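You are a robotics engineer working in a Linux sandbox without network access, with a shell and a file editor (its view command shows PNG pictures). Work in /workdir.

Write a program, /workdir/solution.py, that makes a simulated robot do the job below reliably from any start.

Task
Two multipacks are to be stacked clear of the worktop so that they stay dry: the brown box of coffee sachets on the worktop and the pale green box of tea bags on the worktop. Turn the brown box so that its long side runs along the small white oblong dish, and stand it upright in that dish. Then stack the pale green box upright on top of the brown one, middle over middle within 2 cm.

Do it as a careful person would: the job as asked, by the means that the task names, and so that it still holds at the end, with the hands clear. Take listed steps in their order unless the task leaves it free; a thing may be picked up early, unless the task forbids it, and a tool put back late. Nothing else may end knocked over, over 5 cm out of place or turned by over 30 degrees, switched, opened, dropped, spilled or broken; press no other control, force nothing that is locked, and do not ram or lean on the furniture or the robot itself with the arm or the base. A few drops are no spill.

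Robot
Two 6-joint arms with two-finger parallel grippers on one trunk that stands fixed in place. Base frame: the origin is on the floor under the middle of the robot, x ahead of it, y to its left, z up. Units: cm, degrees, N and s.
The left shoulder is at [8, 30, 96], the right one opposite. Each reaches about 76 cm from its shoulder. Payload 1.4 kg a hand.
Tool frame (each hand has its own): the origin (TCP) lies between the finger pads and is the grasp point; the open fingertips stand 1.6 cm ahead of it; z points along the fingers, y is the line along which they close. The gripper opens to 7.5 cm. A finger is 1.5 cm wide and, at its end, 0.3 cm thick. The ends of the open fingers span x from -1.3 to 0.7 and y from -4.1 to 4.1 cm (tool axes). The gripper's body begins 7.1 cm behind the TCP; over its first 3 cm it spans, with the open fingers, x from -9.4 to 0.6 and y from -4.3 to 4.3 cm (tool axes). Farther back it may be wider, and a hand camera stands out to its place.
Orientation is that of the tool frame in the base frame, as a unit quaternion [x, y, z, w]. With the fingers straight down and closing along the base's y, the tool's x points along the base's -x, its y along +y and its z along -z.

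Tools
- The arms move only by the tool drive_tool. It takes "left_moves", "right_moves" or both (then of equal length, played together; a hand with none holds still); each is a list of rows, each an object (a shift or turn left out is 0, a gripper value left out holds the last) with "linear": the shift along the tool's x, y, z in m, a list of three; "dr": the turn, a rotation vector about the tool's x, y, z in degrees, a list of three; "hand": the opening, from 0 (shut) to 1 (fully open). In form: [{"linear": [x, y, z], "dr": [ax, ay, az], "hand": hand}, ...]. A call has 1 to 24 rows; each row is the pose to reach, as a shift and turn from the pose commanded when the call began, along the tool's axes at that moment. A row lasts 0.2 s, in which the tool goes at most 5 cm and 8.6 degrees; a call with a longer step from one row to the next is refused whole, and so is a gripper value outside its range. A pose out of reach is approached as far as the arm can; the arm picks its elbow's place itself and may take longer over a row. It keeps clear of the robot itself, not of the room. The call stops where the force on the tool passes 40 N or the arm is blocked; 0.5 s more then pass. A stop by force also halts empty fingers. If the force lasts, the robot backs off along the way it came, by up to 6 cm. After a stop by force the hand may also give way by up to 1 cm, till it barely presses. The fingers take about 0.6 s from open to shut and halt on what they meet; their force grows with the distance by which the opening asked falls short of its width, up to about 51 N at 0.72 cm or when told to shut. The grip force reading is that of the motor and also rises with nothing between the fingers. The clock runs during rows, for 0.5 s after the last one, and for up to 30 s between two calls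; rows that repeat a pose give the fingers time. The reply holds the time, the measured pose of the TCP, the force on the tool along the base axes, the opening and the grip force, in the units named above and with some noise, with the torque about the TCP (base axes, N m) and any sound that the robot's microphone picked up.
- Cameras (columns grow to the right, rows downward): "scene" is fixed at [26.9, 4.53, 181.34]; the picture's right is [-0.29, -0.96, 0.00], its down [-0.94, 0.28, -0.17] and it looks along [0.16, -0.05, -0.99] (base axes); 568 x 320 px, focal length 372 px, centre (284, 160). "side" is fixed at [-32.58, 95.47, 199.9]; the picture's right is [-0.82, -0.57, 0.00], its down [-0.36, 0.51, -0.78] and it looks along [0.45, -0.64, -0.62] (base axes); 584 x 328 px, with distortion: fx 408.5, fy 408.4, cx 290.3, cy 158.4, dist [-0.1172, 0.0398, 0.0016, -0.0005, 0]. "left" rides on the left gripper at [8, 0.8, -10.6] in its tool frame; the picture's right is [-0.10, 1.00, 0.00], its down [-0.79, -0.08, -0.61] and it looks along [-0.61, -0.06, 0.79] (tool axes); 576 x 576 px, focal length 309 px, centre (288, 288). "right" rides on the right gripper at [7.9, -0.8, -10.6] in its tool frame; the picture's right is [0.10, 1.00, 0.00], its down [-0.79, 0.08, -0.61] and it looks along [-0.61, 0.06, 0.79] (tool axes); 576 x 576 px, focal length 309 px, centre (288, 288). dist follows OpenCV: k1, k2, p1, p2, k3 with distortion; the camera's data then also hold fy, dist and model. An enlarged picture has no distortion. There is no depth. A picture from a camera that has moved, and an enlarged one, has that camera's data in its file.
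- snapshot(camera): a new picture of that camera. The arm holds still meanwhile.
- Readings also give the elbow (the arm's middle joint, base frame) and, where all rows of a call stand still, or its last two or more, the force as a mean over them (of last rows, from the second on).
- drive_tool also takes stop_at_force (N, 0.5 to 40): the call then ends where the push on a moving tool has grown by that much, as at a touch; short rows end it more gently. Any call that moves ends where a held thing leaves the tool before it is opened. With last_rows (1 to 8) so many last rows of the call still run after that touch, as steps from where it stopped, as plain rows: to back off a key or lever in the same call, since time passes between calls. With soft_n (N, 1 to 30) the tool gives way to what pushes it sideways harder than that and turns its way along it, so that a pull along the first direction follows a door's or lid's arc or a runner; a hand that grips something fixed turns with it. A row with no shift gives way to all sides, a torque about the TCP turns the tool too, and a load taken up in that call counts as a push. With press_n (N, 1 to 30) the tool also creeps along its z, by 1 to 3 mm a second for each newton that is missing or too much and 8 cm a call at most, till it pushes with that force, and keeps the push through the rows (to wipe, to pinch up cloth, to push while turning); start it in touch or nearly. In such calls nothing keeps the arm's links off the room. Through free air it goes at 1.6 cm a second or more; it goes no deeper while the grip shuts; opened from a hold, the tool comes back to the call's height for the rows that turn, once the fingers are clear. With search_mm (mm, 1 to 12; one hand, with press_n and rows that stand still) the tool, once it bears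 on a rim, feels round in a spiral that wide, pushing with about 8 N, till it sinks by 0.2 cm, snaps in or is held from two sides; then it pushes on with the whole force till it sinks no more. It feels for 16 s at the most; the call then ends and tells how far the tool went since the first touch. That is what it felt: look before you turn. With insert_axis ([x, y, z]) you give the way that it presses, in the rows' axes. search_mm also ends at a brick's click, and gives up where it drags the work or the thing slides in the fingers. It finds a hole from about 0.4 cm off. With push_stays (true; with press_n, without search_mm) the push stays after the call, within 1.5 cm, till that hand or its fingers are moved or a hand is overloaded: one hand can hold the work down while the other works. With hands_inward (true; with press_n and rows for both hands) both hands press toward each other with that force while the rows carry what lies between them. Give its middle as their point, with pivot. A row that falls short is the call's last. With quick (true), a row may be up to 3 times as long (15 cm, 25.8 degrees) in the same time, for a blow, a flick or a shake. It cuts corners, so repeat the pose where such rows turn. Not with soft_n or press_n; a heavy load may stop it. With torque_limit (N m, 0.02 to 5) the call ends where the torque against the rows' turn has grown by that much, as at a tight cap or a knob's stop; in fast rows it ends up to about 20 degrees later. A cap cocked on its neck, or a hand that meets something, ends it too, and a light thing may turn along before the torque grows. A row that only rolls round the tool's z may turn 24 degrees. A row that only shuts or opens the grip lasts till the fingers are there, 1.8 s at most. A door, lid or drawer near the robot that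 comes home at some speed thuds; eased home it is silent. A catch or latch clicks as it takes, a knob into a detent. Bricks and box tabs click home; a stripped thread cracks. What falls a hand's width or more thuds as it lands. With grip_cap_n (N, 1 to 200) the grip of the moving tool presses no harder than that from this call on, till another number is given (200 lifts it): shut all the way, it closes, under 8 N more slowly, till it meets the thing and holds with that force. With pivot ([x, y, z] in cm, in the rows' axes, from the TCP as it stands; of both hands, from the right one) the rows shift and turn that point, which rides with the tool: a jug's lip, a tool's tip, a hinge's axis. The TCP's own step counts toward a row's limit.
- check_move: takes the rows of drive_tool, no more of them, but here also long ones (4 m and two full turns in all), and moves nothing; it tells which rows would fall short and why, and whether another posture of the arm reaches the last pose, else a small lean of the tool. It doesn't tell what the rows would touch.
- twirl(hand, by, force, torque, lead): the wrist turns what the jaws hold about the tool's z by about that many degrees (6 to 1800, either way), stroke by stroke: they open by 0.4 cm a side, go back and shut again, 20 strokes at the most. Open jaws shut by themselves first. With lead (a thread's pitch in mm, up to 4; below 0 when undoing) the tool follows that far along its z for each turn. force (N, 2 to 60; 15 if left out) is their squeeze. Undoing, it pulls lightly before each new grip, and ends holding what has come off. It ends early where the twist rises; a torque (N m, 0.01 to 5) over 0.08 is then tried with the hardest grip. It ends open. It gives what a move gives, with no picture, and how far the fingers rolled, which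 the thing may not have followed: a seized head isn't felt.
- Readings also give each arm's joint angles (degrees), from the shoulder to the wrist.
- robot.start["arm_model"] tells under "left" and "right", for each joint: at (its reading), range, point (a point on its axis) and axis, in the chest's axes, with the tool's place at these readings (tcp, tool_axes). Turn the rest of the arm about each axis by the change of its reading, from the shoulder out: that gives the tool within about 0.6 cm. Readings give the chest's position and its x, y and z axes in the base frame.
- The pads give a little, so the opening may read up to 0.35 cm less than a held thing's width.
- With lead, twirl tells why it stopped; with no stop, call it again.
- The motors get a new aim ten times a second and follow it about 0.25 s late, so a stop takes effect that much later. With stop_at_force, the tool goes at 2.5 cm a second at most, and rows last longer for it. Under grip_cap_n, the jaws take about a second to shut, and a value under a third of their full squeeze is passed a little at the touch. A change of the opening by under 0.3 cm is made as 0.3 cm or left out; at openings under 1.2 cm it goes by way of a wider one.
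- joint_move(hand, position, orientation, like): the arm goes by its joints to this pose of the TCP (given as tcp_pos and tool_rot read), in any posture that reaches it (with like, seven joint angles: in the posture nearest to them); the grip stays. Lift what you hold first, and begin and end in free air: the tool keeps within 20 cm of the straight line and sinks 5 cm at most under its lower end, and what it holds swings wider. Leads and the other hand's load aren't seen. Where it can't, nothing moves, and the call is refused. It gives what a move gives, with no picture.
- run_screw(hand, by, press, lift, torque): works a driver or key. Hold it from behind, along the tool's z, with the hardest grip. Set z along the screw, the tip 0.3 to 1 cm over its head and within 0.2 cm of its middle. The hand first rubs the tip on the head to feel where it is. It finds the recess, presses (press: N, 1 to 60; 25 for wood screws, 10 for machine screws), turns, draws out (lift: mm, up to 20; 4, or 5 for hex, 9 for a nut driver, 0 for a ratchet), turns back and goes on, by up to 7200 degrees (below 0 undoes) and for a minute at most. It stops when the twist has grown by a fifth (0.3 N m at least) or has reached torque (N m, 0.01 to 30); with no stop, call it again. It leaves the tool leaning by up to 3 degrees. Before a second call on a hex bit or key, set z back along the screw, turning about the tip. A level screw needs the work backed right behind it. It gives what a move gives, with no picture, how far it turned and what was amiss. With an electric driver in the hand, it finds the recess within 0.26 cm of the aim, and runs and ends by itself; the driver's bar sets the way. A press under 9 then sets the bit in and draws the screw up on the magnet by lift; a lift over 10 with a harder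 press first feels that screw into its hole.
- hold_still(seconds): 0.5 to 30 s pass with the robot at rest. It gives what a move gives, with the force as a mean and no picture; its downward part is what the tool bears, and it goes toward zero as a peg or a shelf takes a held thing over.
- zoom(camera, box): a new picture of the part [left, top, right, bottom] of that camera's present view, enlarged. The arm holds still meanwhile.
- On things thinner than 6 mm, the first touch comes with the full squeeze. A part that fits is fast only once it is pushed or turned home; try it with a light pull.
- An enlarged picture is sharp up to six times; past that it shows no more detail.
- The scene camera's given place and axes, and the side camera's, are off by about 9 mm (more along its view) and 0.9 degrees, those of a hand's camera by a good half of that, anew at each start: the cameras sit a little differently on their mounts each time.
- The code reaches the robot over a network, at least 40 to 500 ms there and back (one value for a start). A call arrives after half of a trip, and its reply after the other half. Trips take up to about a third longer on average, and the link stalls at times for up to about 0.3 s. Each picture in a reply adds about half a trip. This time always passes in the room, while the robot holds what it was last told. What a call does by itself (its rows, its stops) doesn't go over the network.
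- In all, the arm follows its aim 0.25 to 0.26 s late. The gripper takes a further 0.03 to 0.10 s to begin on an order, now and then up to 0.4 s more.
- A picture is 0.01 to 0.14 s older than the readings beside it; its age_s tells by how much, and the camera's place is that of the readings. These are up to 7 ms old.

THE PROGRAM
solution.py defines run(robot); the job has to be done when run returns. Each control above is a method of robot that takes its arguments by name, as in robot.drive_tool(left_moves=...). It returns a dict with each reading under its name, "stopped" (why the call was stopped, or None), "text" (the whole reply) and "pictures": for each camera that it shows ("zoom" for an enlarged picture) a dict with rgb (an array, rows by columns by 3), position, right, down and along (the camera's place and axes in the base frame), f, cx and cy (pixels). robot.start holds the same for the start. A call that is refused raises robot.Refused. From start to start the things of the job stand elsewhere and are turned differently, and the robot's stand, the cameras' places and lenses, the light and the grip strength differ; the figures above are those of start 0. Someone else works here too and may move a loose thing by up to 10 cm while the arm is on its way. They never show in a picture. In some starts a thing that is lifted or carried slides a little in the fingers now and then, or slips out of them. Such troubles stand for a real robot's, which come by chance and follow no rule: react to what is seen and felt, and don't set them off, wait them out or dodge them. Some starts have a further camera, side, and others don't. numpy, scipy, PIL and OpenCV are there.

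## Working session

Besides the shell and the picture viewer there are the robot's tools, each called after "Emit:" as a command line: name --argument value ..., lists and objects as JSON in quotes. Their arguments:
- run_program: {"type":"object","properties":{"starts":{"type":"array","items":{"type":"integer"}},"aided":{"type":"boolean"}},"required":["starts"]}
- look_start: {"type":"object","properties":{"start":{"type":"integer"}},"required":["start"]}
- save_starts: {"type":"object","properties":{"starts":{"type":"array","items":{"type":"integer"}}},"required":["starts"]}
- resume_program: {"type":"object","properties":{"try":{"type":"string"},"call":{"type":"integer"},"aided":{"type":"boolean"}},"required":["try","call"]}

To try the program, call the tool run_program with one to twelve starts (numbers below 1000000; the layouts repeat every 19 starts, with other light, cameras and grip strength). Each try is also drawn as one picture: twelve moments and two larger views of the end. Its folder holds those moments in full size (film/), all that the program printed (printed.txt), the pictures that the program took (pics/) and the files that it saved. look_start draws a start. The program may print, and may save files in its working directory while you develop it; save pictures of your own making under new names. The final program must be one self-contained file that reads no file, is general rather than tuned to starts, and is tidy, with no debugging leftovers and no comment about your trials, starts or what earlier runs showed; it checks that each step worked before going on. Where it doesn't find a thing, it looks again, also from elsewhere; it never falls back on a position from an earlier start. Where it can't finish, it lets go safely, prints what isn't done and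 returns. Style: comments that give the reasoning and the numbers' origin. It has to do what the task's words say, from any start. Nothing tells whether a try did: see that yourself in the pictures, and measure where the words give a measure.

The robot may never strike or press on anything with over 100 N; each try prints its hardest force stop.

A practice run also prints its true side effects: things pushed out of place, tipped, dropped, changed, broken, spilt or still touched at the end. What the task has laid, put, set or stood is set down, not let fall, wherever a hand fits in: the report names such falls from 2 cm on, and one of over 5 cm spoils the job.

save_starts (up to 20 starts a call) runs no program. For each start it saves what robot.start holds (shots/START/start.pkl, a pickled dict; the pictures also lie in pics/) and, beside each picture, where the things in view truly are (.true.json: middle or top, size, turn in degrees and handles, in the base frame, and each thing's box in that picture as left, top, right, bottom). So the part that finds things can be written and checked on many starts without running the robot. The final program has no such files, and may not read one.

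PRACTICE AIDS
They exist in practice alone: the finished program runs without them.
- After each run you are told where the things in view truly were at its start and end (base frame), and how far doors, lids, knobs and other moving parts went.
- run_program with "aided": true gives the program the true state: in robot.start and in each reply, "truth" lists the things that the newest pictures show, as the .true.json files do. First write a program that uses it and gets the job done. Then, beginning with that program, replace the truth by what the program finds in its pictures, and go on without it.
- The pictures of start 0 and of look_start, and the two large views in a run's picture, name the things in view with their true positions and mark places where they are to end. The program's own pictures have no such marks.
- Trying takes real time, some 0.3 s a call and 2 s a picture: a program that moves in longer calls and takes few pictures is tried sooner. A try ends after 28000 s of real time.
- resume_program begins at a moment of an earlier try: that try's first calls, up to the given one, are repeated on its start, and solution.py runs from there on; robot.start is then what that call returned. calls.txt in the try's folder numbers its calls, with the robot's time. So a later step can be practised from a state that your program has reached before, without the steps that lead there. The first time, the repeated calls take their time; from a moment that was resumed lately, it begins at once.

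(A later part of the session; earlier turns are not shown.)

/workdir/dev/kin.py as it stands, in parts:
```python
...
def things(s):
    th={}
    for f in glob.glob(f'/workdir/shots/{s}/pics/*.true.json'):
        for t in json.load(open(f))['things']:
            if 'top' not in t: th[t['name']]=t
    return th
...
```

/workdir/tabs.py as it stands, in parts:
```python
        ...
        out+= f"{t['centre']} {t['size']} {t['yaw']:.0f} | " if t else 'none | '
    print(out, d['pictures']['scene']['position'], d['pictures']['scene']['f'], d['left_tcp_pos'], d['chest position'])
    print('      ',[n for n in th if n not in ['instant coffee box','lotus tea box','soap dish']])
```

View /tmp/a.png

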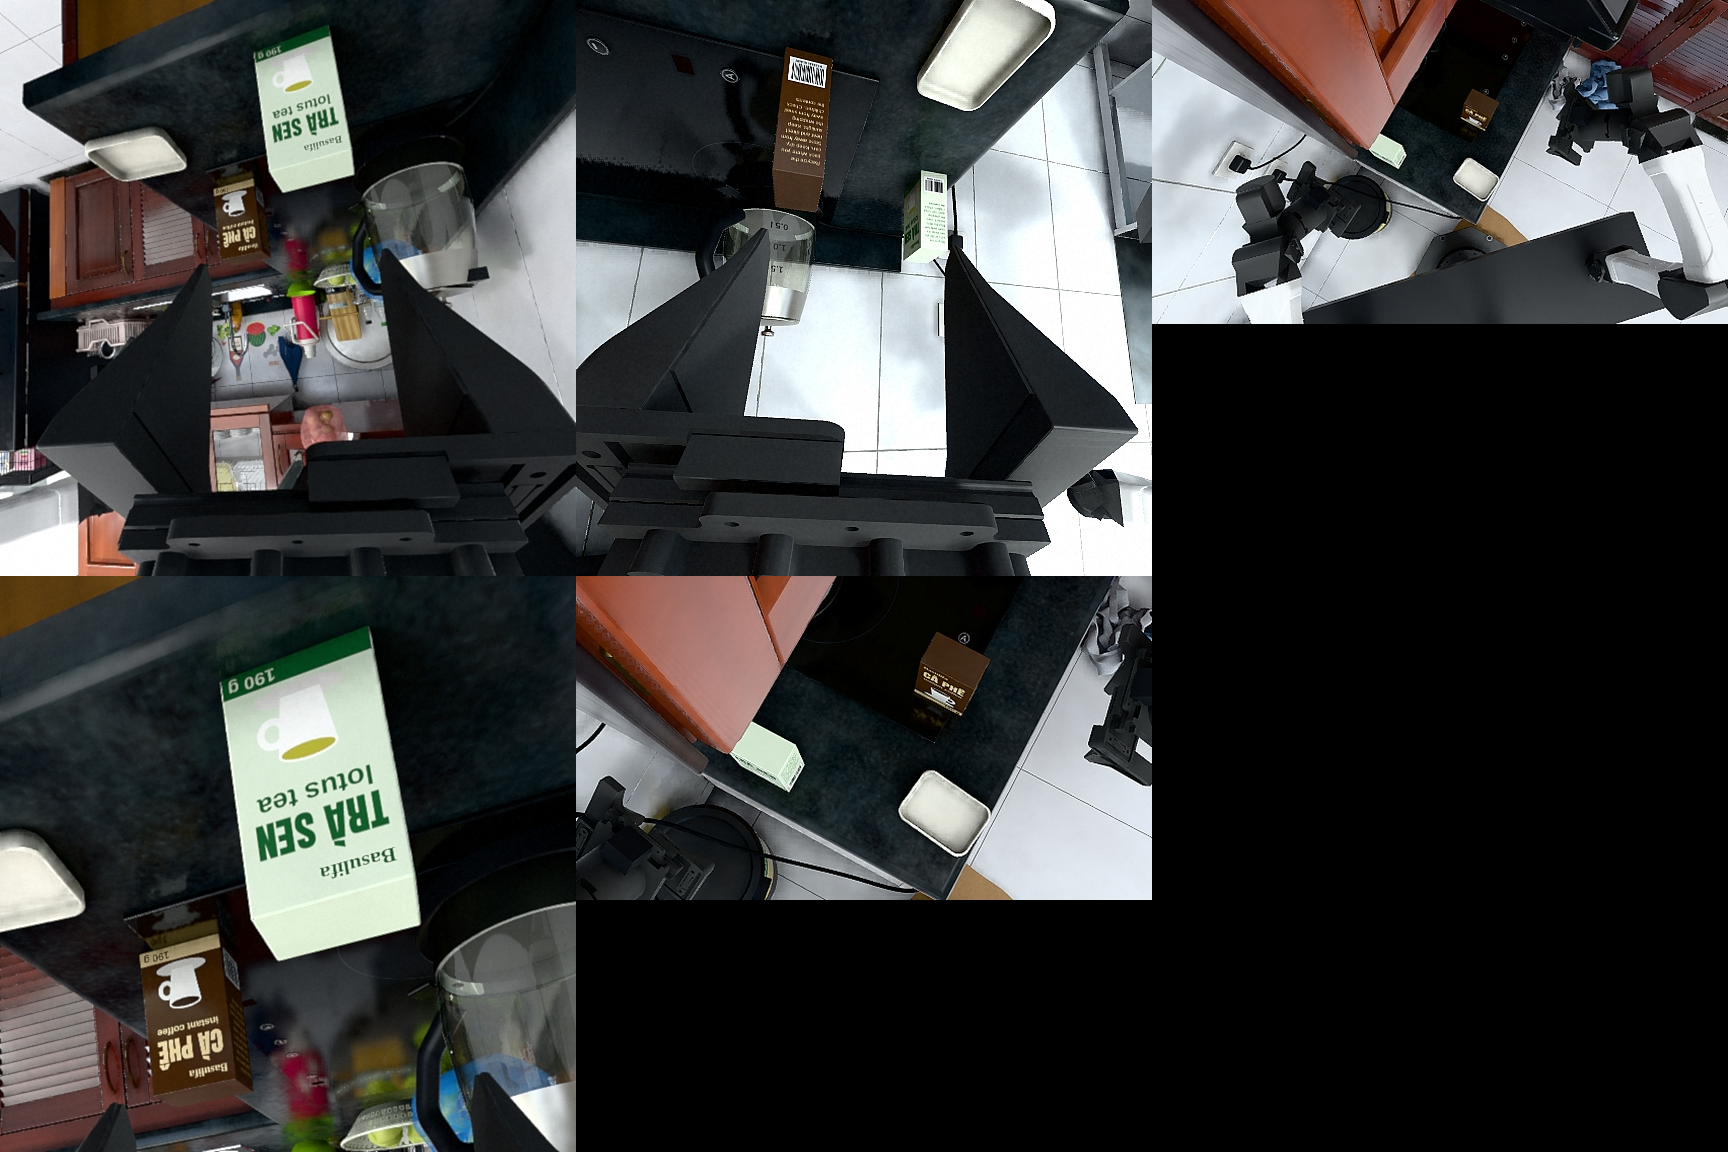

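```bash
cd /workdir/dev; cat > p1_geom.py <<'E'
import itertools

import cv2
import numpy as np
from scipy.spatial import ConvexHull
from scipy.spatial.transform import Rotation

# Lengths are in cm and angles in degrees. A pose is a 4 x 4 matrix in the base frame.
# A thing's pose has its origin in the middle of its foot, x along its long side, z up.
SIZE = {"brown": np.array([7.5, 4.5, 13.0]),
        "green": np.array([7.5, 4.5, 13.0]),
        "dish": np.array([11.0, 8.0, 1.6])}
BOX_HEIGHT = 13.0
DISH_FLOOR = 0.4        # the dish's floor over the worktop
WORKTOP = 80.0          # nominal height; each thing's own foot is measured
CEILING = 137.0         # 7 cm under the wall cupboards
UP = np.array([0.0, 0.0, 1.0])


class Trouble(Exception):
    """A step cannot be done as planned."""


# ---------------------------------------------------------------- poses

def pose(position=(0, 0, 0), rotation=np.eye(3)):
    T = np.eye(4)
    T[:3, :3], T[:3, 3] = rotation, position
    return T


def turn(vector):
    return Rotation.from_rotvec(vector, degrees=True).as_matrix()


def turn_vector(rotation):
    return Rotation.from_matrix(rotation).as_rotvec(degrees=True)


def upright(position, yaw):
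    return pose(position, turn(UP * yaw))


def yaw_of(T):
    return np.degrees(np.arctan2(T[1, 0], T[0, 0]))


def lean_of(T):
    return np.degrees(np.arccos(np.clip(T[2, 2], -1, 1)))


def skew(a, b):
    """Angle between two long sides, which have no front or back."""
    return (a - b + 90) % 180 - 90


def raised(T, height):
    return pose(UP * height) @ T


def backed(T, distance):
    return T @ pose((0, 0, -distance))


def apply(T, points):
    return points @ np.swapaxes(T[..., :3, :3], -1, -2) + T[..., None, :3, 3]


def inverse(T):
    return np.linalg.inv(T)


def gap(A, B):
    """Distance and angle between two poses."""
    return (np.linalg.norm(A[:3, 3] - B[:3, 3]),
            np.linalg.norm(turn_vector(A[:3, :3].T @ B[:3, :3])))


def hand_axes(heading, tilt):
    """Jaws closing level, fingers swung from straight down toward `heading` by `tilt`."""
    return turn(UP * heading) @ turn([0, 180 - tilt, 0])


def between(A, B, shares):
    """Poses on the straight way from A to B."""
    shares = np.asarray(shares, float)[:, None]
    way = np.tile(np.eye(4), (len(shares), 1, 1))
    way[:, :3, :3] = A[:3, :3] @ turn(shares * turn_vector(A[:3, :3].T @ B[:3, :3]))
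    way[:, :3, 3] = A[:3, 3] + shares * (B[:3, 3] - A[:3, 3])
    return way


def sampled(waypoints):
    """Poses at most 2 cm and 8 degrees apart along a chain of waypoints."""
    parts = [waypoints[0][None]]
    for A, B in zip(waypoints, waypoints[1:]):
        distance, angle = gap(A, B)
        count = int(max(distance / 2, angle / 8)) + 1
        parts.append(between(A, B, np.arange(1, count + 1) / count))
    return np.concatenate(parts)


def box_distance(points, T, size):
    """Signed distance of points from a box that stands at pose T."""
    local = (points - T[:3, 3]) @ T[:3, :3] - UP * size[2] / 2
    excess = np.abs(local) - size / 2
    return np.linalg.norm(np.maximum(excess, 0), axis=-1) + np.minimum(excess.max(axis=-1), 0)


# ---------------------------------------------------------------- the arms

def hand_balls():
    """The open hand as balls (x, y, z, radius) in the tool frame.

    Fingers, body and camera follow the robot's data; the finger slides stand out
    to about 7.5 cm a side.
    """
    balls = [(8, 0, -10.6, 2.2), (5, 0, -11.3, 1.2), (2, 0, -12, 1.2),
             (-4.4, 0, -12, 3.4), (-4.4, 0, -16.6, 3.6)]
    balls += [(x, y, -8.7, 1.6) for x in (-8, -4.4, -0.9) for y in (-6, -3, 0, 3, 6)]
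    for side in (-1, 1):
        balls += [(-0.3, side * 4.3, 1.0, 0.7), (-0.7, side * 4.6, -1.0, 1.0),
                  (-1.3, side * 5.0, -3.2, 1.4), (-1.0, side * 5.4, -5.8, 1.7),
                  (-4.2, side * 5.4, -5.8, 1.7)]
    return np.array(balls, float)


class Arm:
    """Kinematics and outline of one arm, with its latest readings."""

    HAND = hand_balls()

    def __init__(self, name, start):
        self.name = name
        model = start["arm_model"][name]
        points = np.array(model["point"]) + start["chest position"]
        tcp = np.array(model["tcp"]) + start["chest position"]
        axes = np.array(model["tool_axes"])
        self.base = np.array([*points[0, :2], points[1, 2]])
        self.shoulder_out = np.linalg.norm(points[1] - self.base)
        self.upper = np.linalg.norm(points[3] - points[1])
        self.fore = np.linalg.norm(points[4] - points[3])
        # The last two axes meet in the wrist point, which is fixed in the tool frame.
        on_roll, on_swing = axes @ (points[6] - tcp), axes @ (points[5] - tcp)
        self.wrist = np.array([on_roll[0], 0.0, on_swing[2]])
        self.link = np.linalg.norm(tcp + self.wrist @ axes - points[4])
        cosine = (points[3] - points[1]) @ (points[4] - points[3]) / (self.upper * self.fore)
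        self.straight = model["at"][3] - np.degrees(np.arccos(cosine))
        self.ranges = np.array(model["range"])[[0, 1, 3, 4, 5, 6]]
        self.read(start)
        self.home = self.reading

    def read(self, reply):
        self.reading = pose(reply[f"{self.name}_tcp_pos"],
                            Rotation.from_quat(reply[f"{self.name}_tool_rot"]).as_matrix())
        self.width = reply[f"{self.name}_width"]

    def solve(self, poses):
        """Closed-form posture for tool poses: joint angles, joint places and the margin.

        The margin is the least angle left to any joint's stop; 1 cm of unused reach
        counts as 5 degrees.
        """
        poses = np.reshape(poses, (-1, 4, 4))
        x, z = poses[:, :3, 0], poses[:, :3, 2]
        wrist = apply(poses, self.wrist[None])[:, 0]
        yaw = np.arctan2(*(wrist - self.base)[:, 1::-1].T)
        out = np.stack([np.cos(yaw), np.sin(yaw), 0 * yaw], 1)
        across = np.cross(UP, out)
        swing = np.clip((z * across).sum(1), -0.9999, 0.9999)
        link = (z - swing[:, None] * across) / np.sqrt(1 - swing ** 2)[:, None]
        motor = np.cross(across, link)
        roll = np.arctan2((np.cross(motor, x) * z).sum(1), (motor * x).sum(1))
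        shoulder = self.base + self.shoulder_out * out
        pitch_joint = wrist - self.link * link
        ahead, above = ((pitch_joint - shoulder) * out).sum(1), (pitch_joint - shoulder)[:, 2]
        span = np.hypot(ahead, above)
        bend = np.arccos(np.clip((span ** 2 - self.upper ** 2 - self.fore ** 2)
                                 / (2 * self.upper * self.fore), -1, 1))
        lift = np.arctan2(ahead, above) - np.arctan2(self.fore * np.sin(bend),
                                                     self.upper + self.fore * np.cos(bend))
        elbow = shoulder + self.upper * (np.sin(lift)[:, None] * out + np.cos(lift)[:, None] * UP)
        pitch = np.arctan2((link * out).sum(1), link[:, 2]) % (2 * np.pi)
        angles = np.degrees([yaw, lift, bend, pitch - lift - bend, np.arcsin(swing), roll]).T
        angles += [0, 0, self.straight, -self.straight, 90, 0]
        margin = np.minimum(angles - self.ranges[:, 0], self.ranges[:, 1] - angles).min(1)
        margin = np.minimum(margin, 5 * (self.upper + self.fore - span))
        return dict(angles=angles, margin=margin, shoulder=shoulder, elbow=elbow, across=across,
                    pitch_joint=pitch_joint, wrist=wrist, motor=motor)

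    def margin(self, poses):
        return self.solve(poses)["margin"]

    def balls(self, poses):
        """Centres (pose, ball, xyz) and radii of balls that cover the arm."""
        poses = np.reshape(poses, (-1, 4, 4))
        joints = self.solve(poses)
        links = [a + share * (b - a) for share in (0.2, 0.4, 0.6, 0.8, 1.0) for a, b in
                 ((joints["shoulder"], joints["elbow"]), (joints["elbow"], joints["pitch_joint"]))]
        links.append(joints["wrist"] - 6 * joints["motor"])
        centres = np.concatenate([apply(poses, self.HAND[:, :3]), np.stack(links, 1)], 1)
        return centres, np.concatenate([self.HAND[:, 3], np.full(len(links), 4.3)])
E
python3 - <<'E'
import pickle,sys
exec(open('/workdir/dev/p1_geom.py').read())
st=pickle.load(open('/workdir/shots/0/start.pkl','rb'))
log=pickle.load(open('/workdir/runs/003_start0/log.pkl','rb'))
for n in('left','right'):
    a=Arm(n,st); print(a.base,a.shoulder_out,a.upper,a.fore,a.wrist,a.link,a.straight)
    for r in log[:3]:
        a.read(r); s=a.solve(a.reading); print(s['angles'].round(1),r[n+'_joint angles'],s['elbow'].round(1),r[n+'_elbow'],s['margin'])
print(hand_axes(0,0).round(2),hand_axes(90,30).round(2))
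print(log[2].keys()); print(log[7].keys()); print([t['name'] for t in log[2]['truth']] if 'truth' in log[2] else None)
print(log[7]['truth'])
E
```

```text
[ 6.02 30.01 96.01] 2.000024999843752 26.399079529407846 25.219660981067936 [ -4.402906   0.       -16.621574] 7.404158392307473 13.763356419637901
[[ 0.3 26.6 93.2 60.3 89.5  0.4]] [-0.3, 26.6, 0.0, 93.2, 60.3, 89.6, -0.3] [[ 19.9  30.1 119.6]] [19.81, 30.09, 119.6] [27.71348512]
[[-1.1  2.7 96.1 62.4 85.6 12.5]] [1.0, 2.7, 0.0, 96.0, 62.4, 85.6, -12.7] [[  9.2  29.9 122.4]] [9.21, 29.9, 122.4] [25.62459472]
[[ 0.5 -5.5 95.9 62.9 56.8 48. ]] [-0.5, -5.5, 0.0, 95.9, 62.9, 56.7, -48.0] [[  5.5  30.  122.3]] [5.51, 30.01, 122.29] [25.06008118]
[  6.02 -29.99  96.01] 2.000024999843752 26.394832827657766 25.223088629269817 [ -4.400584   0.       -16.626912] 7.396060453792174 13.755613275036595
[[ 0.3 26.7 93.5 59.7 90.2 -0.2]] [0.3, 26.8, 0.0, 93.3, 59.8, 89.7, -0.3] [[ 19.9 -29.9 119.6]] [19.9, -29.93, 119.59] [28.299161]
[[  1.1   2.9  95.6  63.   94.3 -12.5]] [1.1, 2.9, 0.0, 95.6, 63.0, 85.6, -12.5] [[  9.4 -29.9 122.4]] [9.41, -29.9, 122.4] [25.03364164]
[[ -0.9  -5.8  96.7  62.4 123.8 -48. ]] [-1.0, -5.7, 0.0, 96.6, 62.5, 56.1, -48.1] [[  5.4 -30.  122.3]] [5.4, -30.01, 122.3] [25.59678155]
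[[-1.  0.  0.]
 [ 0.  1.  0.]
 [-0.  0. -1.]] [[-0.   -1.    0.  ]
 [-0.87  0.    0.5 ]
 [-0.5   0.   -0.87]]
dict_keys(['stopped', 'text', 't', 'left_tcp_pos', 'left_tool_rot', 'left_contact_force', 'left_wrist_torque', 'left_width', 'left_grasp_force', 'left_joint angles', 'left_elbow', 'right_tcp_pos', 'right_tool_rot', 'right_contact_force', 'right_wrist_torque', 'right_width', 'right_grasp_force', 'right_joint angles', 'right_elbow', "left joints allow a turn about the tool's z of", "right joints allow a turn about the tool's z of", 'chest position', 'chest axes', 'truth', 'pictures'])
dict_keys(['stopped', 'text', 'taken', 'truth', 'pictures'])
['instant coffee box', 'soap dish', 'lotus tea box', 'kettle plug', 'soap dish', 'first ring key', 'kettle cord', 'hob plug', 'hob minus key', 'kettle lid']
[{'name': 'instant coffee box', 'centre': [52.6, -13.2, 87.1], 'size': [7.5, 4.5, 13.0], 'yaw': -135.0, 'tilt': 0, 'foot_top_z': [80.6, 93.6]}, {'name': 'soap dish', 'top': [36.0, -7.8, 80.4], 'size': [10.4, 7.4], 'yaw': -142.0}, {'name': 'lotus tea box', 'centre': [49.1, 12.7, 86.5], 'size': [7.5, 4.5, 13.0], 'yaw': -135.0, 'tilt': 0, 'foot_top_z': [80.0, 93.0]}, {'name': 'kettle plug', 'centre': [52.9, 44.4, 100.0], 'size': [3.6, 4.0, 4.3], 'yaw': -45.0, 'tilt': 90, 'foot_top_z': [98.0, 102.0]}, {'name': 'soap dish', 'centre': [36.0, -7.8, 80.8], 'size': [11.0, 8.0, 1.6], 'yaw': -142.0, 'tilt': 0, 'foot_top_z': [80.0, 81.6]}, {'name': 'first ring key', 'centre': [59.0, -18.0, 80.6], 'handles': [[59.0, -18.0, 80.7]], 'moves': 'slides', 'axis': [0.0, 0.0, -1.0], 'now': -0.0, 'shut_open': [0.0, 0.2]}, {'name': 'kettle cord', 'centre': [62.9, 31.4, 83.9], 'corners': [[74.2, 12.7, 81.2], [52.0, 43.8, 95.6], [52.0, 43.8, 95.6], [74.2, 12.7, 81.2]], 'top_z': 97.0}, {'name': 'hob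 plug', 'centre': [52.9, 44.4, 80.0], 'size': [3.6, 4.0, 4.3], 'yaw': -45.0, 'tilt': 90, 'foot_top_z': [78.0, 82.0]}, {'name': 'hob minus key', 'centre': [67.5, -26.5, 80.6], 'handles': [[67.5, -26.5, 80.7]], 'moves': 'slides', 'axis': [0.0, 0.0, -1.0], 'now': -0.0, 'shut_open': [0.0, 0.2]}, {'name': 'kettle lid', 'centre': [75.8, 3.6, 103.9], 'handles': [[76.0, 5.5, 106.3]], 'moves': 'turns', 'axis': [0.99, -0.12, 0.0], 'pivot': [75.0, -2.4, 104.0], 'now': -0.0, 'shut_open': [0.0, 82.0]}]
```

```bash
cd /workdir/dev; cat > p2_plan.py <<'E'


# ---------------------------------------------------------------- planning

STAND_OFF = 10.0        # fingertips 3 cm short of a box that they are about to grip
HOVER = 3.0             # a carried box's foot over its goal: clears the 1.2 cm rim
MIN_MARGIN = 5.0        # joint room kept for the corrections that the cameras ask for
OUTLINE = np.array([(x, y, z) for x in (-0.5, 0, 0.5) for y in (-0.5, 0.5)
                    for z in (0, 0.5, 1)])


class Planner:
    """Chooses grips, paths and viewpoints among the things as they were last seen."""

    def __init__(self, arms, things):
        self.arms, self.things = arms, things

    def other(self, arm):
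        return next(a for a in self.arms if a is not arm)

    def known_free(self):
        """Half planes round the robot and the things: walls and the kettle lie outside."""
        spots = [T[:2, 3] for T in self.things.values()]
        for arm in self.arms:
            spots += list(arm.balls(arm.home)[0][0, :, :2])
            spots.append(arm.base[:2] * [-2, 1.4])
        return ConvexHull(spots).equations

    def room(self, arm, poses, skip=(), load=None, rival=None):
        """The least free distance along `poses`, for the arm and a load (name, pose in the tool)."""
        centres, radii = arm.balls(poses)
        hull = self.known_free()
        outside = (centres[..., :2] @ hull[:, :2].T + hull[:, 2]).max(-1)
        # 12 cm round the things is free of anything tall; the trunk reaches to x = 12.
        rooms = [12 - outside - radii, centres[..., 2] - radii - WORKTOP + 1,
                 CEILING + 4 - centres[..., 2] - radii, centres[:, :len(arm.HAND), 0] - 14]
        if load:
            outline = apply(poses @ load[1], OUTLINE * SIZE[load[0]])
            centres = np.concatenate([centres, outline], 1)
            radii = np.concatenate([radii, np.full(len(OUTLINE), -1.0)])
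            skip = (*skip, load[0])
        rooms += [box_distance(centres, T, SIZE[name]) - radii
                  for name, T in self.things.items() if name not in skip]
        if rival is not None:
            theirs, their_radii = self.other(arm).balls(rival)
            theirs, their_radii = theirs.reshape(-1, 3), np.tile(their_radii, len(theirs))
            mine = centres.reshape(-1, 3)
            squares = (mine ** 2).sum(1)[:, None] + (theirs ** 2).sum(1) - 2 * mine @ theirs.T
            rooms.append((np.sqrt(np.maximum(squares, 0)) - their_radii).min(1)
                         - np.tile(radii, len(centres)))
        return min(r.min() for r in rooms)

    def best_way(self, arm, ways, enough=3.5, **obstacles):
        """The first way with room and reach to spare, or else the roomiest: (room, way)."""
        best = (-np.inf, None)
        for way in ways:
            poses = sampled(way)
            margins = arm.margin(poses)
            if margins.min() < min(2.0, margins[0] - 0.5):
                continue
            room = self.room(arm, poses, **obstacles)
            if room >= min(enough, self.room(arm, poses[[0, -1]], **obstacles) - 0.3):
                return room, way
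            best = max(best, (room, way), key=lambda option: option[0])
        return best

    def free_way(self, arm, start, end):
        """A way for the empty hand: straight, or by way of higher and nearer poses."""
        rest = lookout(arm)
        escapes = [[[], [raised(backed(T, 3), 4)], [raised(backed(T, 3), 10)], [raised(T, 16)],
                    [backed(T, 8)]] for T in (start, end)]
        options = [[start, *a, *via, *b, end] for via in ([], [rest], [raised(rest, 6)])
                   for a in escapes[0] for b in escapes[1]]
        options.sort(key=lambda way: sum(gap(A, B)[0] + 3 for A, B in zip(way, way[1:])))
        room, way = self.best_way(arm, options, rival=self.other(arm).reading)
        if room < 0.5:
            raise Trouble(f"no free way for the {arm.name} hand")
        return way

    def carry_way(self, arm, name, grip, start, end, rival=None):
        """Tool poses that take the gripped box from `start` to `end`, as low as is safe."""
        over_all = WORKTOP + 1 + BOX_HEIGHT + HOVER
        ways = []
        for height in (max(start[2, 3], end[2, 3]), max(over_all, end[2, 3])):
            for leave, arrive in ((0.6, 1), (0.4, 1), (0.2, 1), (0, 1), (0.3, 0.7)):
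                middle = between(start, end, (leave, arrive))
                middle[:, 2, 3] = height
                ways.append([T @ grip for T in (start, *middle, end)])
        return self.best_way(arm, ways, load=(name, inverse(grip)), rival=rival)

    def grips(self):
        """Tool poses in a box's frame, each with a cost.

        Only the 4.5 cm side fits the jaws. A grip over the middle takes no twist from the
        weight, and 3.5 cm under the top leaves some hold after a slide. A flat hand has to
        grip higher, as its camera hangs under it.
        """
        for heading, tilt, short in itertools.product((0, 180), range(20, 90, 5), (0, 1.5)):
            height = np.interp(tilt, (65, 80), (9.5, 11.0))
            grip = upright((0, 0, 0), heading) @ pose((-short, 0, height), hand_axes(0, tilt))
            yield grip, abs(tilt - 50) / 30 + short / 2

    def reach_cost(self, arm, name, grip, spot, hover):
        """What it costs to work on the box at `spot` with this grip; infinite if impossible."""
        tool = spot @ grip
        poses = np.array([tool, backed(tool, STAND_OFF / 2), backed(tool, STAND_OFF),
                          raised(tool, hover)])
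        margin = arm.margin(poses).min()
        if margin < MIN_MARGIN:
            return np.inf
        room = self.room(arm, poses, skip=(name,))
        return np.inf if room < 1.5 else max(0, 18 - margin) / 8 + max(0, 4.5 - room)

    def transfers(self, name, source, goals, most=6):
        """The cheapest few ways to move a box to one of `goals` (pose, cost) in one grip."""
        options = []
        for arm, (grip, cost) in itertools.product(self.arms, self.grips()):
            cost += self.reach_cost(arm, name, grip, source, HOVER)
            if cost == np.inf:
                continue
            margins = arm.margin(np.array([raised(goal @ grip, HOVER) for goal, _ in goals]))
            options += [(cost + extra, margin, arm, grip, goal)
                        for (goal, extra), margin in zip(goals, margins) if margin > MIN_MARGIN]
        options.sort(key=lambda option: option[0] + max(0, 18 - option[1]) / 8)
        found = []
        for cost, _, arm, grip, goal in options:
            cost += self.reach_cost(arm, name, grip, goal, HOVER)
            if cost == np.inf:
                continue
            room, way = self.carry_way(arm, name, grip, raised(source, HOVER), raised(goal, HOVER))
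            if room > 1.5:
                found.append(dict(cost=cost + max(0, 3 - room), name=name, arm=arm, grip=grip,
                                  source=source, goal=goal, way=way))
                if len(found) == most:
                    break
        return sorted(found, key=lambda plan: plan["cost"])

    def goals(self, name):
        """Poses in which the box counts as placed, each with a cost."""
        if name == "brown":
            dish = self.things["dish"]
            return [(dish @ upright(UP * DISH_FLOOR, yaw), 0.0) for yaw in (0, 180)]
        # The task leaves the upper box's turn free; in line with the lower one it stands best.
        brown = self.things["brown"]
        return [(brown @ upright(UP * BOX_HEIGHT, yaw), abs(skew(yaw, 0)) / 12)
                for yaw in range(0, 360, 15)]

    def next_transfer(self, name):
        """The move to the goal, or the first of two if no one grip reaches both ends."""
        source, goals = self.things[name], self.goals(name)
        direct = self.transfers(name, source, goals)
        if direct:
            return dict(direct[0], final=True)
        # Where the box stands, the worktop is known to be flat and free, so it is turned there
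        # for a new grip; failing that, it is also brought part of the way.
        for share in (0, 0.25, 0.5):
            place = source[:3, 3] + share * (goals[0][0][:3, 3] - source[:3, 3]) * [1, 1, 0]
            pairs = []
            for yaw in yaw_of(source) + np.arange(-90, 91, 15):
                stop = upright(place, yaw)
                first = self.transfers(name, source, [(stop, 0.0)], most=2)
                second = self.transfers(name, stop, goals, most=2) if first else []
                if second:
                    pairs.append((first[0]["cost"] + 2 * second[0]["cost"], first[0]))
            if pairs:
                return dict(min(pairs, key=lambda pair: pair[0])[1], final=False)
        raise Trouble(f"no grip takes the {name} box to its place")

    def viewpoint(self, plan, avoid=()):
        """A pose from which the idle hand's camera watches the box being set down."""
        worker, watcher = plan["arm"], self.other(plan["arm"])
        goal, grip = plan["goal"], plan["grip"]
        ends = [plan["source"] @ grip, goal @ grip]
        swept = np.concatenate([sampled(plan["way"])[::2], ends,
                                [backed(T, STAND_OFF) for T in ends], [worker.reading]])
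        # The view should take in the carried box and the whole of what it is set on.
        low = WORKTOP - goal[2, 3]
        marks = apply(goal, np.array([(x, y, z) for x in (-4.5, 4.5) for y in (-3, 3)
                                      for z in (low, 0, HOVER + 6)]))
        aim = marks.mean(0)
        blockers, radii = worker.balls(raised(goal @ grip, HOVER))
        bystanders = [name for name, T in self.things.items()
                      if name != plan["name"] and gap(T, goal)[0] > 5 - low]
        options = []
        for bearing, distance, slope, glance in itertools.product(
                range(-150, 151, 10), (28, 34, 40, 46), (22, 30, 38, 46, 54), (-15, 0, 15)):
            sight = hand_axes(bearing, 90 - slope)[:, 2]
            eye = aim - distance * sight
            # The picture is free of the fingers from 5 degrees under the tool's z to 29 over it.
            axes = hand_axes(bearing + glance, 90 - slope - 12)
            tool = pose(eye - axes @ Arm.HAND[0, :3], axes)
            corner_on = abs(abs(skew(bearing, yaw_of(goal))) - 60)
            span = 5 + 1.6 * np.ptp(marks[:, 2]) * np.cos(np.radians(slope))
            cost = (abs(distance - max(28, span)) / 10 + abs(slope - 42) / 20 + abs(glance) / 30
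                    + corner_on / 60)
            options.append((cost, tool, eye))
        margins = watcher.margin(np.array([tool for _, tool, _ in options]))
        best = (np.inf, None)
        for (cost, tool, eye), margin in sorted(zip(options, margins), key=lambda o: o[0][0]):
            if cost >= best[0]:
                break
            if margin < 8 or any(gap(tool, T)[0] < 8 for T in avoid):
                continue
            hidden = behind_balls(eye, marks, blockers[0], radii)
            for name in bystanders:
                hidden |= behind_box(eye, marks, self.things[name], SIZE[name] + 2)
            cost += 8 * hidden.mean()
            if cost < best[0]:
                room = self.room(watcher, tool[None], rival=swept)
                if room > 4:
                    best = min(best, (cost + max(0, 8 - room) / 2, tool), key=lambda o: o[0])
        return lookout(watcher) if best[1] is None else best[1]


def lookout(arm, swing=0, tilt=38):
    """The arm's rest: above and beside the worktop, its camera facing the room between the arms."""
    side = np.sign(arm.base[1])
    return pose((36, side * 25, 107), hand_axes(-side * (48 + swing), tilt))


def behind_balls(eye, points, centres, radii):
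    """Which points are hidden from the eye by one of the balls."""
    rays = points - eye
    share = np.clip(rays @ (centres - eye).T / (rays ** 2).sum(1)[:, None], 0, 1)
    nearest = eye + share[..., None] * rays[:, None]
    return (np.linalg.norm(nearest - centres, axis=-1) < radii).any(1)


def behind_box(eye, points, T, size):
    """Which points are hidden from the eye by a box that stands at pose T."""
    origin = (eye - T[:3, 3]) @ T[:3, :3] - UP * size[2] / 2
    rays = (points - eye) @ T[:3, :3] + 1e-9
    near, far = np.sort([(-size / 2 - origin) / rays, (size / 2 - origin) / rays], axis=0)
    enter, leave = near.max(1), far.min(1)
    return (enter < leave) & (enter < 1) & (leave > 0)
E
cat > t_plan.py <<'E'
import pickle,sys,time
for f in('p1_geom','p2_plan'): exec(open(f'/workdir/dev/{f}.py').read())
from kin import things as truth
def ht(T): return np.round([np.degrees(np.arctan2(T[1,2],T[0,2])),np.degrees(np.arccos(-T[2,2]))])
for s in range(19):
    st=pickle.load(open(f'/workdir/shots/{s}/start.pkl','rb')); th=truth(s)
    W={k:upright(th[n]['centre'][:2]+[th[n]['foot_top_z'][0]],th[n]['yaw']) for k,n in(('brown','instant coffee box'),('green','lotus tea box'),('dish','soap dish'))}
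    arms=[Arm(n,st) for n in('left','right')]; P=Planner(arms,W)
    for a in arms: P.free_way(a,a.reading,lookout(a)); a.reading=lookout(a)
    for name in('brown','green'):
        while 1:
            t=time.time(); p=P.next_transfer(name); t1=time.time(); v=P.viewpoint(p); t2=time.time()
            a=p['arm']; o=P.other(a)
            w1=P.free_way(o,o.reading,v); o.reading=v
            w2=P.free_way(a,a.reading,backed(p['source']@p['grip'],STAND_OFF))
            print(s,name,a.name,'cost %.1f'%p['cost'],'grip',p['grip'][:3,3].round(1),ht(p['source']@p['grip']),'->',ht(p['goal']@p['grip'])[0],'skew',round(skew(yaw_of(p['goal']),yaw_of(W['dish']))),'view',v[:3,3].round(),ht(v),len(w1),len(w2),'%.1f %.1f'%(t1-t,t2-t1))
            W[name]=p['goal']; a.reading=backed(p['goal']@p['grip'],STAND_OFF)
            P.free_way(a,a.reading,lookout(a)); a.reading=lookout(a);P.free_way(o,o.reading,lookout(o));o.reading=lookout(o)
            if p['final']: break
E
python3 t_plan.py
```

```text
0 brown right cost 0.2 grip [0.  0.  9.5] [45. 50.] -> 38.0 skew 0 view [ 38.   6. 101.] [-100.   40.] 2 2 0.1 0.1
0 green right cost 2.0 grip [0.  0.  9.5] [45. 45.] -> 38.0 skew 0 view [ 28.  15. 108.] [-70.  56.] 2 2 0.1 0.3
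1 brown right cost 0.2 grip [0.  0.  9.5] [45. 50.] -> 104.0 skew 0 view [ 34.   9. 101.] [-90.  40.] 2 2 0.1 0.2
1 green right cost 5.7 grip [0.  0.  9.5] [45. 40.] -> 74.0 skew -30 view [ 29.  10. 108.] [-70.  48.] 2 2 0.0 0.2
2 brown right cost 1.6 grip [0.  0.  9.5] [45. 30.] -> -3.0 skew 0 view [32. 14. 97.] [-80.  56.] 2 2 0.1 0.3Traceback (most recent call last):
  File "/workdir/dev/t_plan.py", line 12, in <module>
    t=time.time(); p=P.next_transfer(name); t1=time.time(); v=P.viewpoint(p); t2=time.time()
                     ~~~~~~~~~~~~~~~^^^^^^
  File "<string>", line 167, in next_transfer
Trouble: no grip takes the green box to its place
```

```bash
cd /workdir/dev; sed -i 's/range(20, 90, 5), (0, 1.5)/range(-20, 90, 5), (0, 1.5)/' p2_plan.py
python3 - <<'E'
s=open('t_plan.py').read()
s=s.replace("            t=time.time(); p=P.next_transfer(name);","            t=time.time()\n            try: p=P.next_transfer(name)\n            except Trouble as e: print(s,e); break\n            ")
s=s.replace("\n             t1","\n            t1")
open('t_plan.py','w').write(s)
E
python3 t_plan.py
```

```text
0 brown right cost 0.2 grip [0.  0.  9.5] [45. 50.] -> 38.0 skew 0 view [ 38.   6. 101.] [-100.   40.] 2 2 0.1 0.1
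0 green right cost 2.0 grip [0.  0.  9.5] [45. 45.] -> 38.0 skew 0 view [ 28.  15. 108.] [-70.  56.] 2 2 0.1 0.3
1 brown right cost 0.2 grip [0.  0.  9.5] [45. 50.] -> 104.0 skew 0 view [ 34.   9. 101.] [-90.  40.] 2 2 0.1 0.2
1 green right cost 5.7 grip [0.  0.  9.5] [45. 40.] -> 74.0 skew -30 view [ 29.  10. 108.] [-70.  48.] 2 2 0.1 0.2
2 brown right cost 1.6 grip [0.  0.  9.5] [45. 30.] -> -3.0 skew 0 view [32. 14. 97.] [-80.  56.] 2 2 0.1 0.3
2 no grip takes the green box to its place
3 brown right cost 0.2 grip [0.  0.  9.5] [45. 50.] -> -14.0 skew 0 view [41. 14. 99.] [-70.  56.] 2 2 0.1 0.2
3 green right cost 2.8 grip [0.  0.  9.5] [45. 60.] -> -14.0 skew 0 view [ 34.  17. 110.] [-60.  56.] 2 2 0.1 0.1
4 brown right cost 3.6 grip [ 0.  0. 10.] [45. 70.] -> -30.0 skew 0 view [ 46.  26. 105.] [-55.  48.] 2 2 0.1 0.4
4 no grip takes the green box to its place
5 brown right cost 0.5 grip [0.  0.  9.5] [45. 65.] -> -30.0 skew 22 view [ 53.  18. 101.] [-70.  56.] 2 2 0.8 0.2
5 brown left cost 0.9 grip [ 0.  0. 10.] [-30.  70.] -> -52.0 skew 0 view [ 44. -19. 105.] [60. 48.] 2 2 0.1 0.3
5 no grip takes the green box to its place
6 brown right cost 0.2 grip [0.  0.  9.5] [45. 50.] -> -9.0 skew 0 view [40. 14. 97.] [-90.  56.] 2 2 0.1 0.2
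6 green left cost 0.0 grip [0.  0.  9.5] [45. 50.] -> -9.0 skew 0 view [ 31. -20. 105.] [60. 56.] 2 2 0.1 0.2
7 brown right cost 0.2 grip [0.  0.  9.5] [45. 50.] -> 52.0 skew 0 view [ 40.  12. 101.] [-90.  40.] 2 2 0.1 0.2
7 no grip takes the green box to its place
8 brown right cost 0.2 grip [0.  0.  9.5] [45. 50.] -> 79.0 skew 0 view [37. -0. 99.] [-30.  48.] 2 2 0.1 0.1
8 green right cost 5.2 grip [0.  0.  9.5] [45. 45.] -> 64.0 skew -15 view [ 32.   7. 108.] [-40.  56.] 2 3 0.1 0.1
9 brown right cost 0.2 grip [0.  0.  9.5] [45. 50.] -> 89.0 skew 0 view [ 40.  14. 101.] [-50.  40.] 2 2 0.1 0.1
9 no grip takes the green box to its place
10 brown right cost 0.2 grip [0.  0.  9.5] [45. 50.] -> 59.0 skew 0 view [ 34.  11. 101.] [-80.  40.] 2 2 0.1 0.1
10 green right cost 2.5 grip [ 0.   0.  10.5] [45. 75.] -> 59.0 skew 0 view [ 32.  13. 108.] [-45.  48.] 2 3 0.1 0.1
11 brown right cost 0.2 grip [0.  0.  9.5] [45. 50.] -> 21.0 skew 0 view [39. 12. 99.] [-90.  48.] 2 2 0.1 0.2
11 green left cost 2.7 grip [0.  0.  9.5] [45. 50.] -> -9.0 skew -30 view [ 36. -20. 108.] [80. 48.] 2 2 0.1 0.2
12 brown right cost 0.2 grip [0.  0.  9.5] [45. 50.] -> 66.0 skew 0 view [ 35.  13. 101.] [-70.  40.] 2 2 0.1 0.2
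12 no grip takes the green box to its place
13 brown right cost 0.2 grip [0.  0.  9.5] [45. 50.] -> 70.0 skew 0 view [ 40.  15. 101.] [-70.  40.] 2 2 0.1 0.1
13 green right cost 2.5 grip [0.  0.  9.5] [45. 55.] -> 70.0 skew 0 view [ 35.  15. 108.] [-50.  48.] 2 2 0.1 0.1
14 brown right cost 0.0 grip [0.  0.  9.5] [45. 50.] -> -15.0 skew 63 view [ 46.  10. 105.] [-60.  48.] 2 2 1.0 0.1
14 brown left cost 3.7 grip [ 0.  0. 10.] [-15.  70.] -> -78.0 skew 0 view [ 31. -22. 101.] [50. 56.] 2 2 0.1 0.5
14 no grip takes the green box to its place
15 brown right cost 0.2 grip [0.  0.  9.5] [45. 50.] -> 46.0 skew 0 view [ 43.  12. 101.] [-90.  40.] 2 2 0.1 0.2
15 green right cost 1.7 grip [0.  0.  9.5] [45. 60.] -> 46.0 skew 0 view [ 38.  14. 108.] [-70.  48.] 2 2 0.1 0.1
16 brown right cost 0.2 grip [0.  0.  9.5] [45. 50.] -> 40.0 skew 0 view [34.  2. 99.] [-70.  48.] 2 2 0.1 0.2
16 green right cost 6.7 grip [ 1.5 -0.   9.5] [45. 15.] -> 30.0 skew -10 view [ 32.  10. 105.] [-40.  40.] 2 2 0.8 0.2
16 green right cost 2.6 grip [0.  0.  9.5] [30. 40.] -> 40.0 skew 0 view [ 32.   9. 108.] [-70.  56.] 2 2 0.1 0.2
17 brown right cost 0.2 grip [0.  0.  9.5] [45. 50.] -> 11.0 skew 0 view [ 45.   9. 105.] [-70.  40.] 2 2 0.1 0.2
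17 green right cost 1.7 grip [0.  0.  9.5] [45. 55.] -> 11.0 skew 0 view [ 33.  14. 110.] [-50.  56.] 2 2 0.1 0.1
18 brown right cost 0.2 grip [0.  0.  9.5] [45. 50.] -> 46.0 skew 0 view [37. 15. 99.] [-70.  48.] 2 2 0.1 0.2
18 no grip takes the green box to its place
```

```bash
cd /workdir/dev; python3 - <<'E'
s=open('p2_plan.py').read()
a=s.index('    def next_transfer'); b=s.index('    def viewpoint')
s=s[:a]+'''    def route(self, name, later):
        """The move to the goal, or the first of two where a new grip on the way is safer.

        The move to the goal is made among the things as the planner `later` has them.
        """
        source, goals = self.things[name], later.goals(name)
        options = [(plan["cost"], dict(plan, final=True))
                   for plan in later.transfers(name, source, goals)[:1]]
        # Where the box stands, the worktop is known to be flat and free, so it is turned there;
        # only if nothing else works is it also brought part of the way.
        for share in (0, 0.25, 0.5):
            if options and (share or options[0][0] < REGRIP_COST):
                break
            place = source[:3, 3] + share * (goals[0][0][:3, 3] - source[:3, 3]) * [1, 1, 0]
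            for yaw in range(-90, 91, 15):
                stop = upright(place, yaw_of(source) + yaw)
                first = self.transfers(name, source, [(stop, abs(yaw) / 200)], most=2)
                second = later.transfers(name, stop, goals, most=2) if first else []
                if second:
                    cost = REGRIP_COST + first[0]["cost"] / 2 + second[0]["cost"]
                    options.append((cost, dict(first[0], final=False)))
        return min(options, key=lambda option: option[0])[1] if options else None

    def next_move(self, brown_is_placed):
        if brown_is_placed:
            plan = self.route("green", self)
        else:
            # In the dish, the brown box may stand just where the hand has to be for the
            # green one. The green one is then turned first, while it can still be reached.
            later = Planner(self.arms, dict(self.things, brown=self.goals("brown")[0][0]),
                            self.spots)
            plan = self.route("green", later)
            if plan is None or plan["final"]:
                plan = self.route("brown", self)
        if plan is None:
            raise Trouble("no grip reaches both a box and its place")
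        return plan

'''+s[b:]
a=s.index('    def __init__(self, arms, things)'); b=s.index('    def room(')
s=s[:a]+'''    def __init__(self, arms, things, spots):
        self.arms, self.things, self.spots = arms, things, spots
        # Only the floor plan round the robot and the spots where things have stood is known
        # to be free; walls and the kettle lie outside it.
        corners = list(spots)
        for arm in arms:
            corners += [*arm.balls(arm.home)[0][0, :, :2], arm.base[:2] * [-2, 1.4]]
        self.hull = ConvexHull(corners).equations

    def other(self, arm):
        return next(a for a in self.arms if a is not arm)

'''+s[b:]
s=s.replace("        hull = self.known_free()\n        outside = (centres[..., :2] @ hull[:, :2].T + hull[:, 2]).max(-1)","        outside = (centres[..., :2] @ self.hull[:, :2].T + self.hull[:, 2]).max(-1)")
s=s.replace("OUTLINE = np","REGRIP_COST = 4.0       # an extra move weighs as much as a tight one\nOUTLINE = np")
open('p2_plan.py','w').write(s)
E
cat > t_plan.py <<'E'
import pickle,sys,time
for f in('p1_geom','p2_plan'): exec(open(f'/workdir/dev/{f}.py').read())
from kin import things as truth
def ht(T): return np.round([np.degrees(np.arctan2(T[1,2],T[0,2])),np.degrees(np.arccos(-T[2,2]))])
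for s in range(19):
    st=pickle.load(open(f'/workdir/shots/{s}/start.pkl','rb')); th=truth(s)
    W={k:upright(th[n]['centre'][:2]+[th[n]['foot_top_z'][0]],th[n]['yaw']) for k,n in(('brown','instant coffee box'),('green','lotus tea box'),('dish','soap dish'))}
    arms=[Arm(n,st) for n in('left','right')]; P=Planner(arms,W,[T[:2,3] for T in W.values()])
    for a in arms: P.free_way(a,a.reading,lookout(a)); a.reading=lookout(a)
    placed=False
    for k in range(6):
            t=time.time()
            try: p=P.next_move(placed)
            except Trouble as e: print(s,e); break
            t1=time.time(); v=P.viewpoint(p); t2=time.time(); name=p['name']
            a=p['arm']; o=P.other(a)
            w1=P.free_way(o,o.reading,v); o.reading=v
            w2=P.free_way(a,a.reading,backed(p['source']@p['grip'],STAND_OFF))
            print(s,name,a.name,'F' if p['final'] else 'turn','cost %.1f'%p['cost'],p['grip'][[0,2],3].round(1),ht(p['source']@p['grip']),'->',ht(p['goal']@p['grip'])[0],'skew',round(skew(yaw_of(p['goal']),yaw_of(W['dish']))),'m %.0f %.0f'%tuple(a.margin(np.array([p['source']@p['grip'],p['goal']@p['grip']]))),'view',v[:3,3].round(),ht(v),'%.1f'%(t2-t))
            W[name]=p['goal']; a.reading=backed(p['goal']@p['grip'],STAND_OFF)
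            P.free_way(a,a.reading,lookout(a)); a.reading=lookout(a);P.free_way(o,o.reading,lookout(o));o.reading=lookout(o)
            if p['final']:
                if placed: break
                placed=True
E
python3 t_plan.py
```

```text
0 brown right F cost 0.2 [0.  9.5] [45. 50.] -> 38.0 skew 0 m 65 35 view [ 38.   6. 101.] [-100.   40.] 0.2
0 green right F cost 2.0 [0.  9.5] [45. 45.] -> 38.0 skew 0 m 24 55 view [ 28.  15. 108.] [-70.  56.] 0.2
1 green right turn cost 0.7 [0.  9.5] [45. 60.] -> -15.0 skew 61 m 65 26 view [ 47.  27. 102.] [-55.  48.] 1.0
1 brown right F cost 0.2 [0.  9.5] [45. 50.] -> 104.0 skew 0 m 65 40 view [ 34.   9. 101.] [-90.  40.] 0.2
1 green left F cost 0.0 [0.  9.5] [-15.  50.] -> -76.0 skew 0 m 72 57 view [ 29. -20. 108.] [70. 48.] 0.2
2 green right turn cost 0.5 [0.  9.5] [45. 45.] -> 90.0 skew -87 m 55 32 view [36. 22. 99.] [-60.  48.] 1.0
2 brown right F cost 1.6 [0.  9.5] [45. 30.] -> -3.0 skew 0 m 40 50 view [ 32.  18. 102.] [-80.  48.] 0.3
2 green left F cost 3.1 [0.  9.5] [-90.  40.] -> -18.0 skew -15 m 44 38 view [ 33. -19. 108.] [80. 48.] 0.2
3 brown right F cost 0.2 [0.  9.5] [45. 50.] -> -14.0 skew 0 m 25 52 view [41. 14. 99.] [-70.  56.] 0.2
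3 green right F cost 2.8 [0.  9.5] [45. 60.] -> -14.0 skew 0 m 29 44 view [ 34.  17. 110.] [-60.  56.] 0.2
4 green right turn cost 0.9 [0.  9.5] [45. 60.] -> 15.0 skew 45 m 30 23 view [39. 26. 99.] [-40.  56.] 0.8
4 brown right F cost 4.8 [ 1.5 10. ] [45. 70.] -> -30.0 skew 0 m 53 21 view [ 52.  21. 102.] [-65.  48.] 1.9
4 green left F cost 4.1 [0.  9.5] [15. 45.] -> -30.0 skew 0 m 38 18 view [ 47. -16. 108.] [70. 48.] 0.8
5 green left turn cost 4.4 [ 0.  10.5] [45. 75.] -> 0.0 skew 52 m 11 54 view [ 36. -25. 107.] [48. 38.] 0.6
5 brown right turn cost 0.5 [0.  9.5] [45. 55.] -> -15.0 skew 37 m 34 27 view [55. 13. 99.] [-70.  56.] 0.8
5 brown left F cost 1.0 [ 0.  10.5] [-15.  75.] -> -52.0 skew 0 m 23 54 view [ 47. -23. 101.] [70. 56.] 0.3
5 green left F cost 0.3 [0.  9.5] [ 0. 60.] -> -52.0 skew 0 m 34 33 view [ 52. -11. 108.] [70. 48.] 0.1
6 brown right F cost 0.2 [0.  9.5] [45. 50.] -> -9.0 skew 0 m 61 48 view [40. 14. 97.] [-90.  56.] 0.2
6 green left F cost 0.0 [0.  9.5] [45. 50.] -> -9.0 skew 0 m 30 42 view [ 31. -20. 105.] [60. 56.] 0.2
7 green right turn cost 0.1 [0.  9.5] [45. 50.] -> 75.0 skew 23 m 39 26 view [43. 23. 99.] [-60.  48.] 0.8
7 brown right F cost 0.2 [0.  9.5] [45. 50.] -> 52.0 skew 0 m 61 52 view [ 40.  12. 101.] [-90.  40.] 0.2
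7 green right F cost 2.5 [0.  9.5] [75. 50.] -> 52.0 skew 0 m 26 62 view [ 32.  21. 108.] [-70.  56.] 0.1
8 brown right F cost 0.2 [0.  9.5] [45. 50.] -> 79.0 skew 0 m 30 45 view [37. -0. 99.] [-30.  48.] 0.9
8 green right F cost 5.2 [0.  9.5] [45. 45.] -> 64.0 skew -15 m 27 27 view [ 32.   7. 108.] [-40.  56.] 0.7
9 green left turn cost 1.3 [0.  9.5] [45. 55.] -> -45.0 skew 46 m 21 60 view [ 36.  -4. 101.] [40. 56.] 0.9
9 brown right F cost 0.2 [0.  9.5] [45. 50.] -> 89.0 skew 0 m 37 32 view [ 40.  14. 101.] [-50.  40.] 0.2
9 green left F cost 1.5 [0.  9.5] [-45.  50.] -> -76.0 skew 15 m 52 28 view [ 36.  -7. 108.] [40. 48.] 0.1
10 brown right F cost 0.2 [0.  9.5] [45. 50.] -> 59.0 skew 0 m 58 46 view [ 34.  11. 101.] [-80.  40.] 0.2
10 green right F cost 2.5 [ 0.  10.5] [45. 75.] -> 59.0 skew 0 m 9 42 view [ 32.  13. 108.] [-45.  48.] 0.2
11 brown right F cost 0.2 [0.  9.5] [45. 50.] -> 21.0 skew 0 m 58 48 view [39. 12. 99.] [-90.  48.] 0.2
11 green left F cost 2.7 [0.  9.5] [45. 50.] -> -9.0 skew -30 m 43 46 view [ 36. -20. 108.] [80. 48.] 0.2
12 green right turn cost 0.1 [0.  9.5] [45. 50.] -> 15.0 skew -51 m 45 33 view [ 38.  28. 105.] [-60.  40.] 1.1
12 brown right F cost 0.2 [0.  9.5] [45. 50.] -> 66.0 skew 0 m 65 56 view [ 35.  13. 101.] [-70.  40.] 0.2
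12 green right F cost 2.6 [0.  9.5] [15. 45.] -> 66.0 skew 0 m 25 49 view [ 27.  20. 108.] [-60.  56.] 0.3
13 brown right F cost 0.2 [0.  9.5] [45. 50.] -> 70.0 skew 0 m 45 60 view [ 40.  15. 101.] [-70.  40.] 0.2
13 green right F cost 2.5 [0.  9.5] [45. 55.] -> 70.0 skew 0 m 18 48 view [ 35.  15. 108.] [-50.  48.] 0.1
14 green left turn cost 1.3 [0.  9.5] [45. 55.] -> -15.0 skew 63 m 19 70 view [ 40.  -8. 101.] [50. 56.] 0.9
14 brown right turn cost 0.3 [0.  9.5] [45. 50.] -> -15.0 skew 63 m 45 41 view [ 46.  10. 105.] [-60.  48.] 0.8
14 brown left F cost 3.8 [ 0. 10.] [-15.  70.] -> -78.0 skew 0 m 18 36 view [ 31. -22. 101.] [50. 56.] 0.4
14 green left F cost 0.2 [0.  9.5] [-15.  55.] -> -78.0 skew 0 m 70 27 view [ 37. -10. 108.] [40. 48.] 0.1
15 brown right F cost 0.2 [0.  9.5] [45. 50.] -> 46.0 skew 0 m 45 58 view [ 43.  12. 101.] [-90.  40.] 0.2
15 green right F cost 1.7 [0.  9.5] [45. 60.] -> 46.0 skew 0 m 23 67 view [ 38.  14. 108.] [-70.  48.] 0.1
16 green right turn cost 0.1 [0.  9.5] [45. 50.] -> 30.0 skew -10 m 63 62 view [43. 14. 99.] [-80.  48.] 0.9
16 brown right F cost 0.2 [0.  9.5] [45. 50.] -> 40.0 skew 0 m 61 38 view [32.  1. 99.] [-60.  48.] 0.2
16 green right F cost 2.6 [0.  9.5] [30. 40.] -> 40.0 skew 0 m 70 46 view [ 32.   9. 108.] [-70.  56.] 0.2
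17 brown right F cost 0.2 [0.  9.5] [45. 50.] -> 11.0 skew 0 m 30 69 view [ 45.   9. 105.] [-70.  40.] 0.2
17 green right F cost 1.7 [0.  9.5] [45. 55.] -> 11.0 skew 0 m 26 58 view [ 33.  14. 110.] [-50.  56.] 0.1
18 green right turn cost 0.1 [0.  9.5] [45. 50.] -> 75.0 skew 29 m 38 24 view [43. 23. 99.] [-60.  48.] 0.8
18 brown right F cost 0.2 [0.  9.5] [45. 50.] -> 46.0 skew 0 m 61 59 view [37. 15. 99.] [-70.  48.] 0.9
18 green right F cost 5.4 [0.  9.5] [75. 45.] -> 46.0 skew 0 m 15 50 view [ 34.  23. 108.] [-70.  56.] 0.5
```

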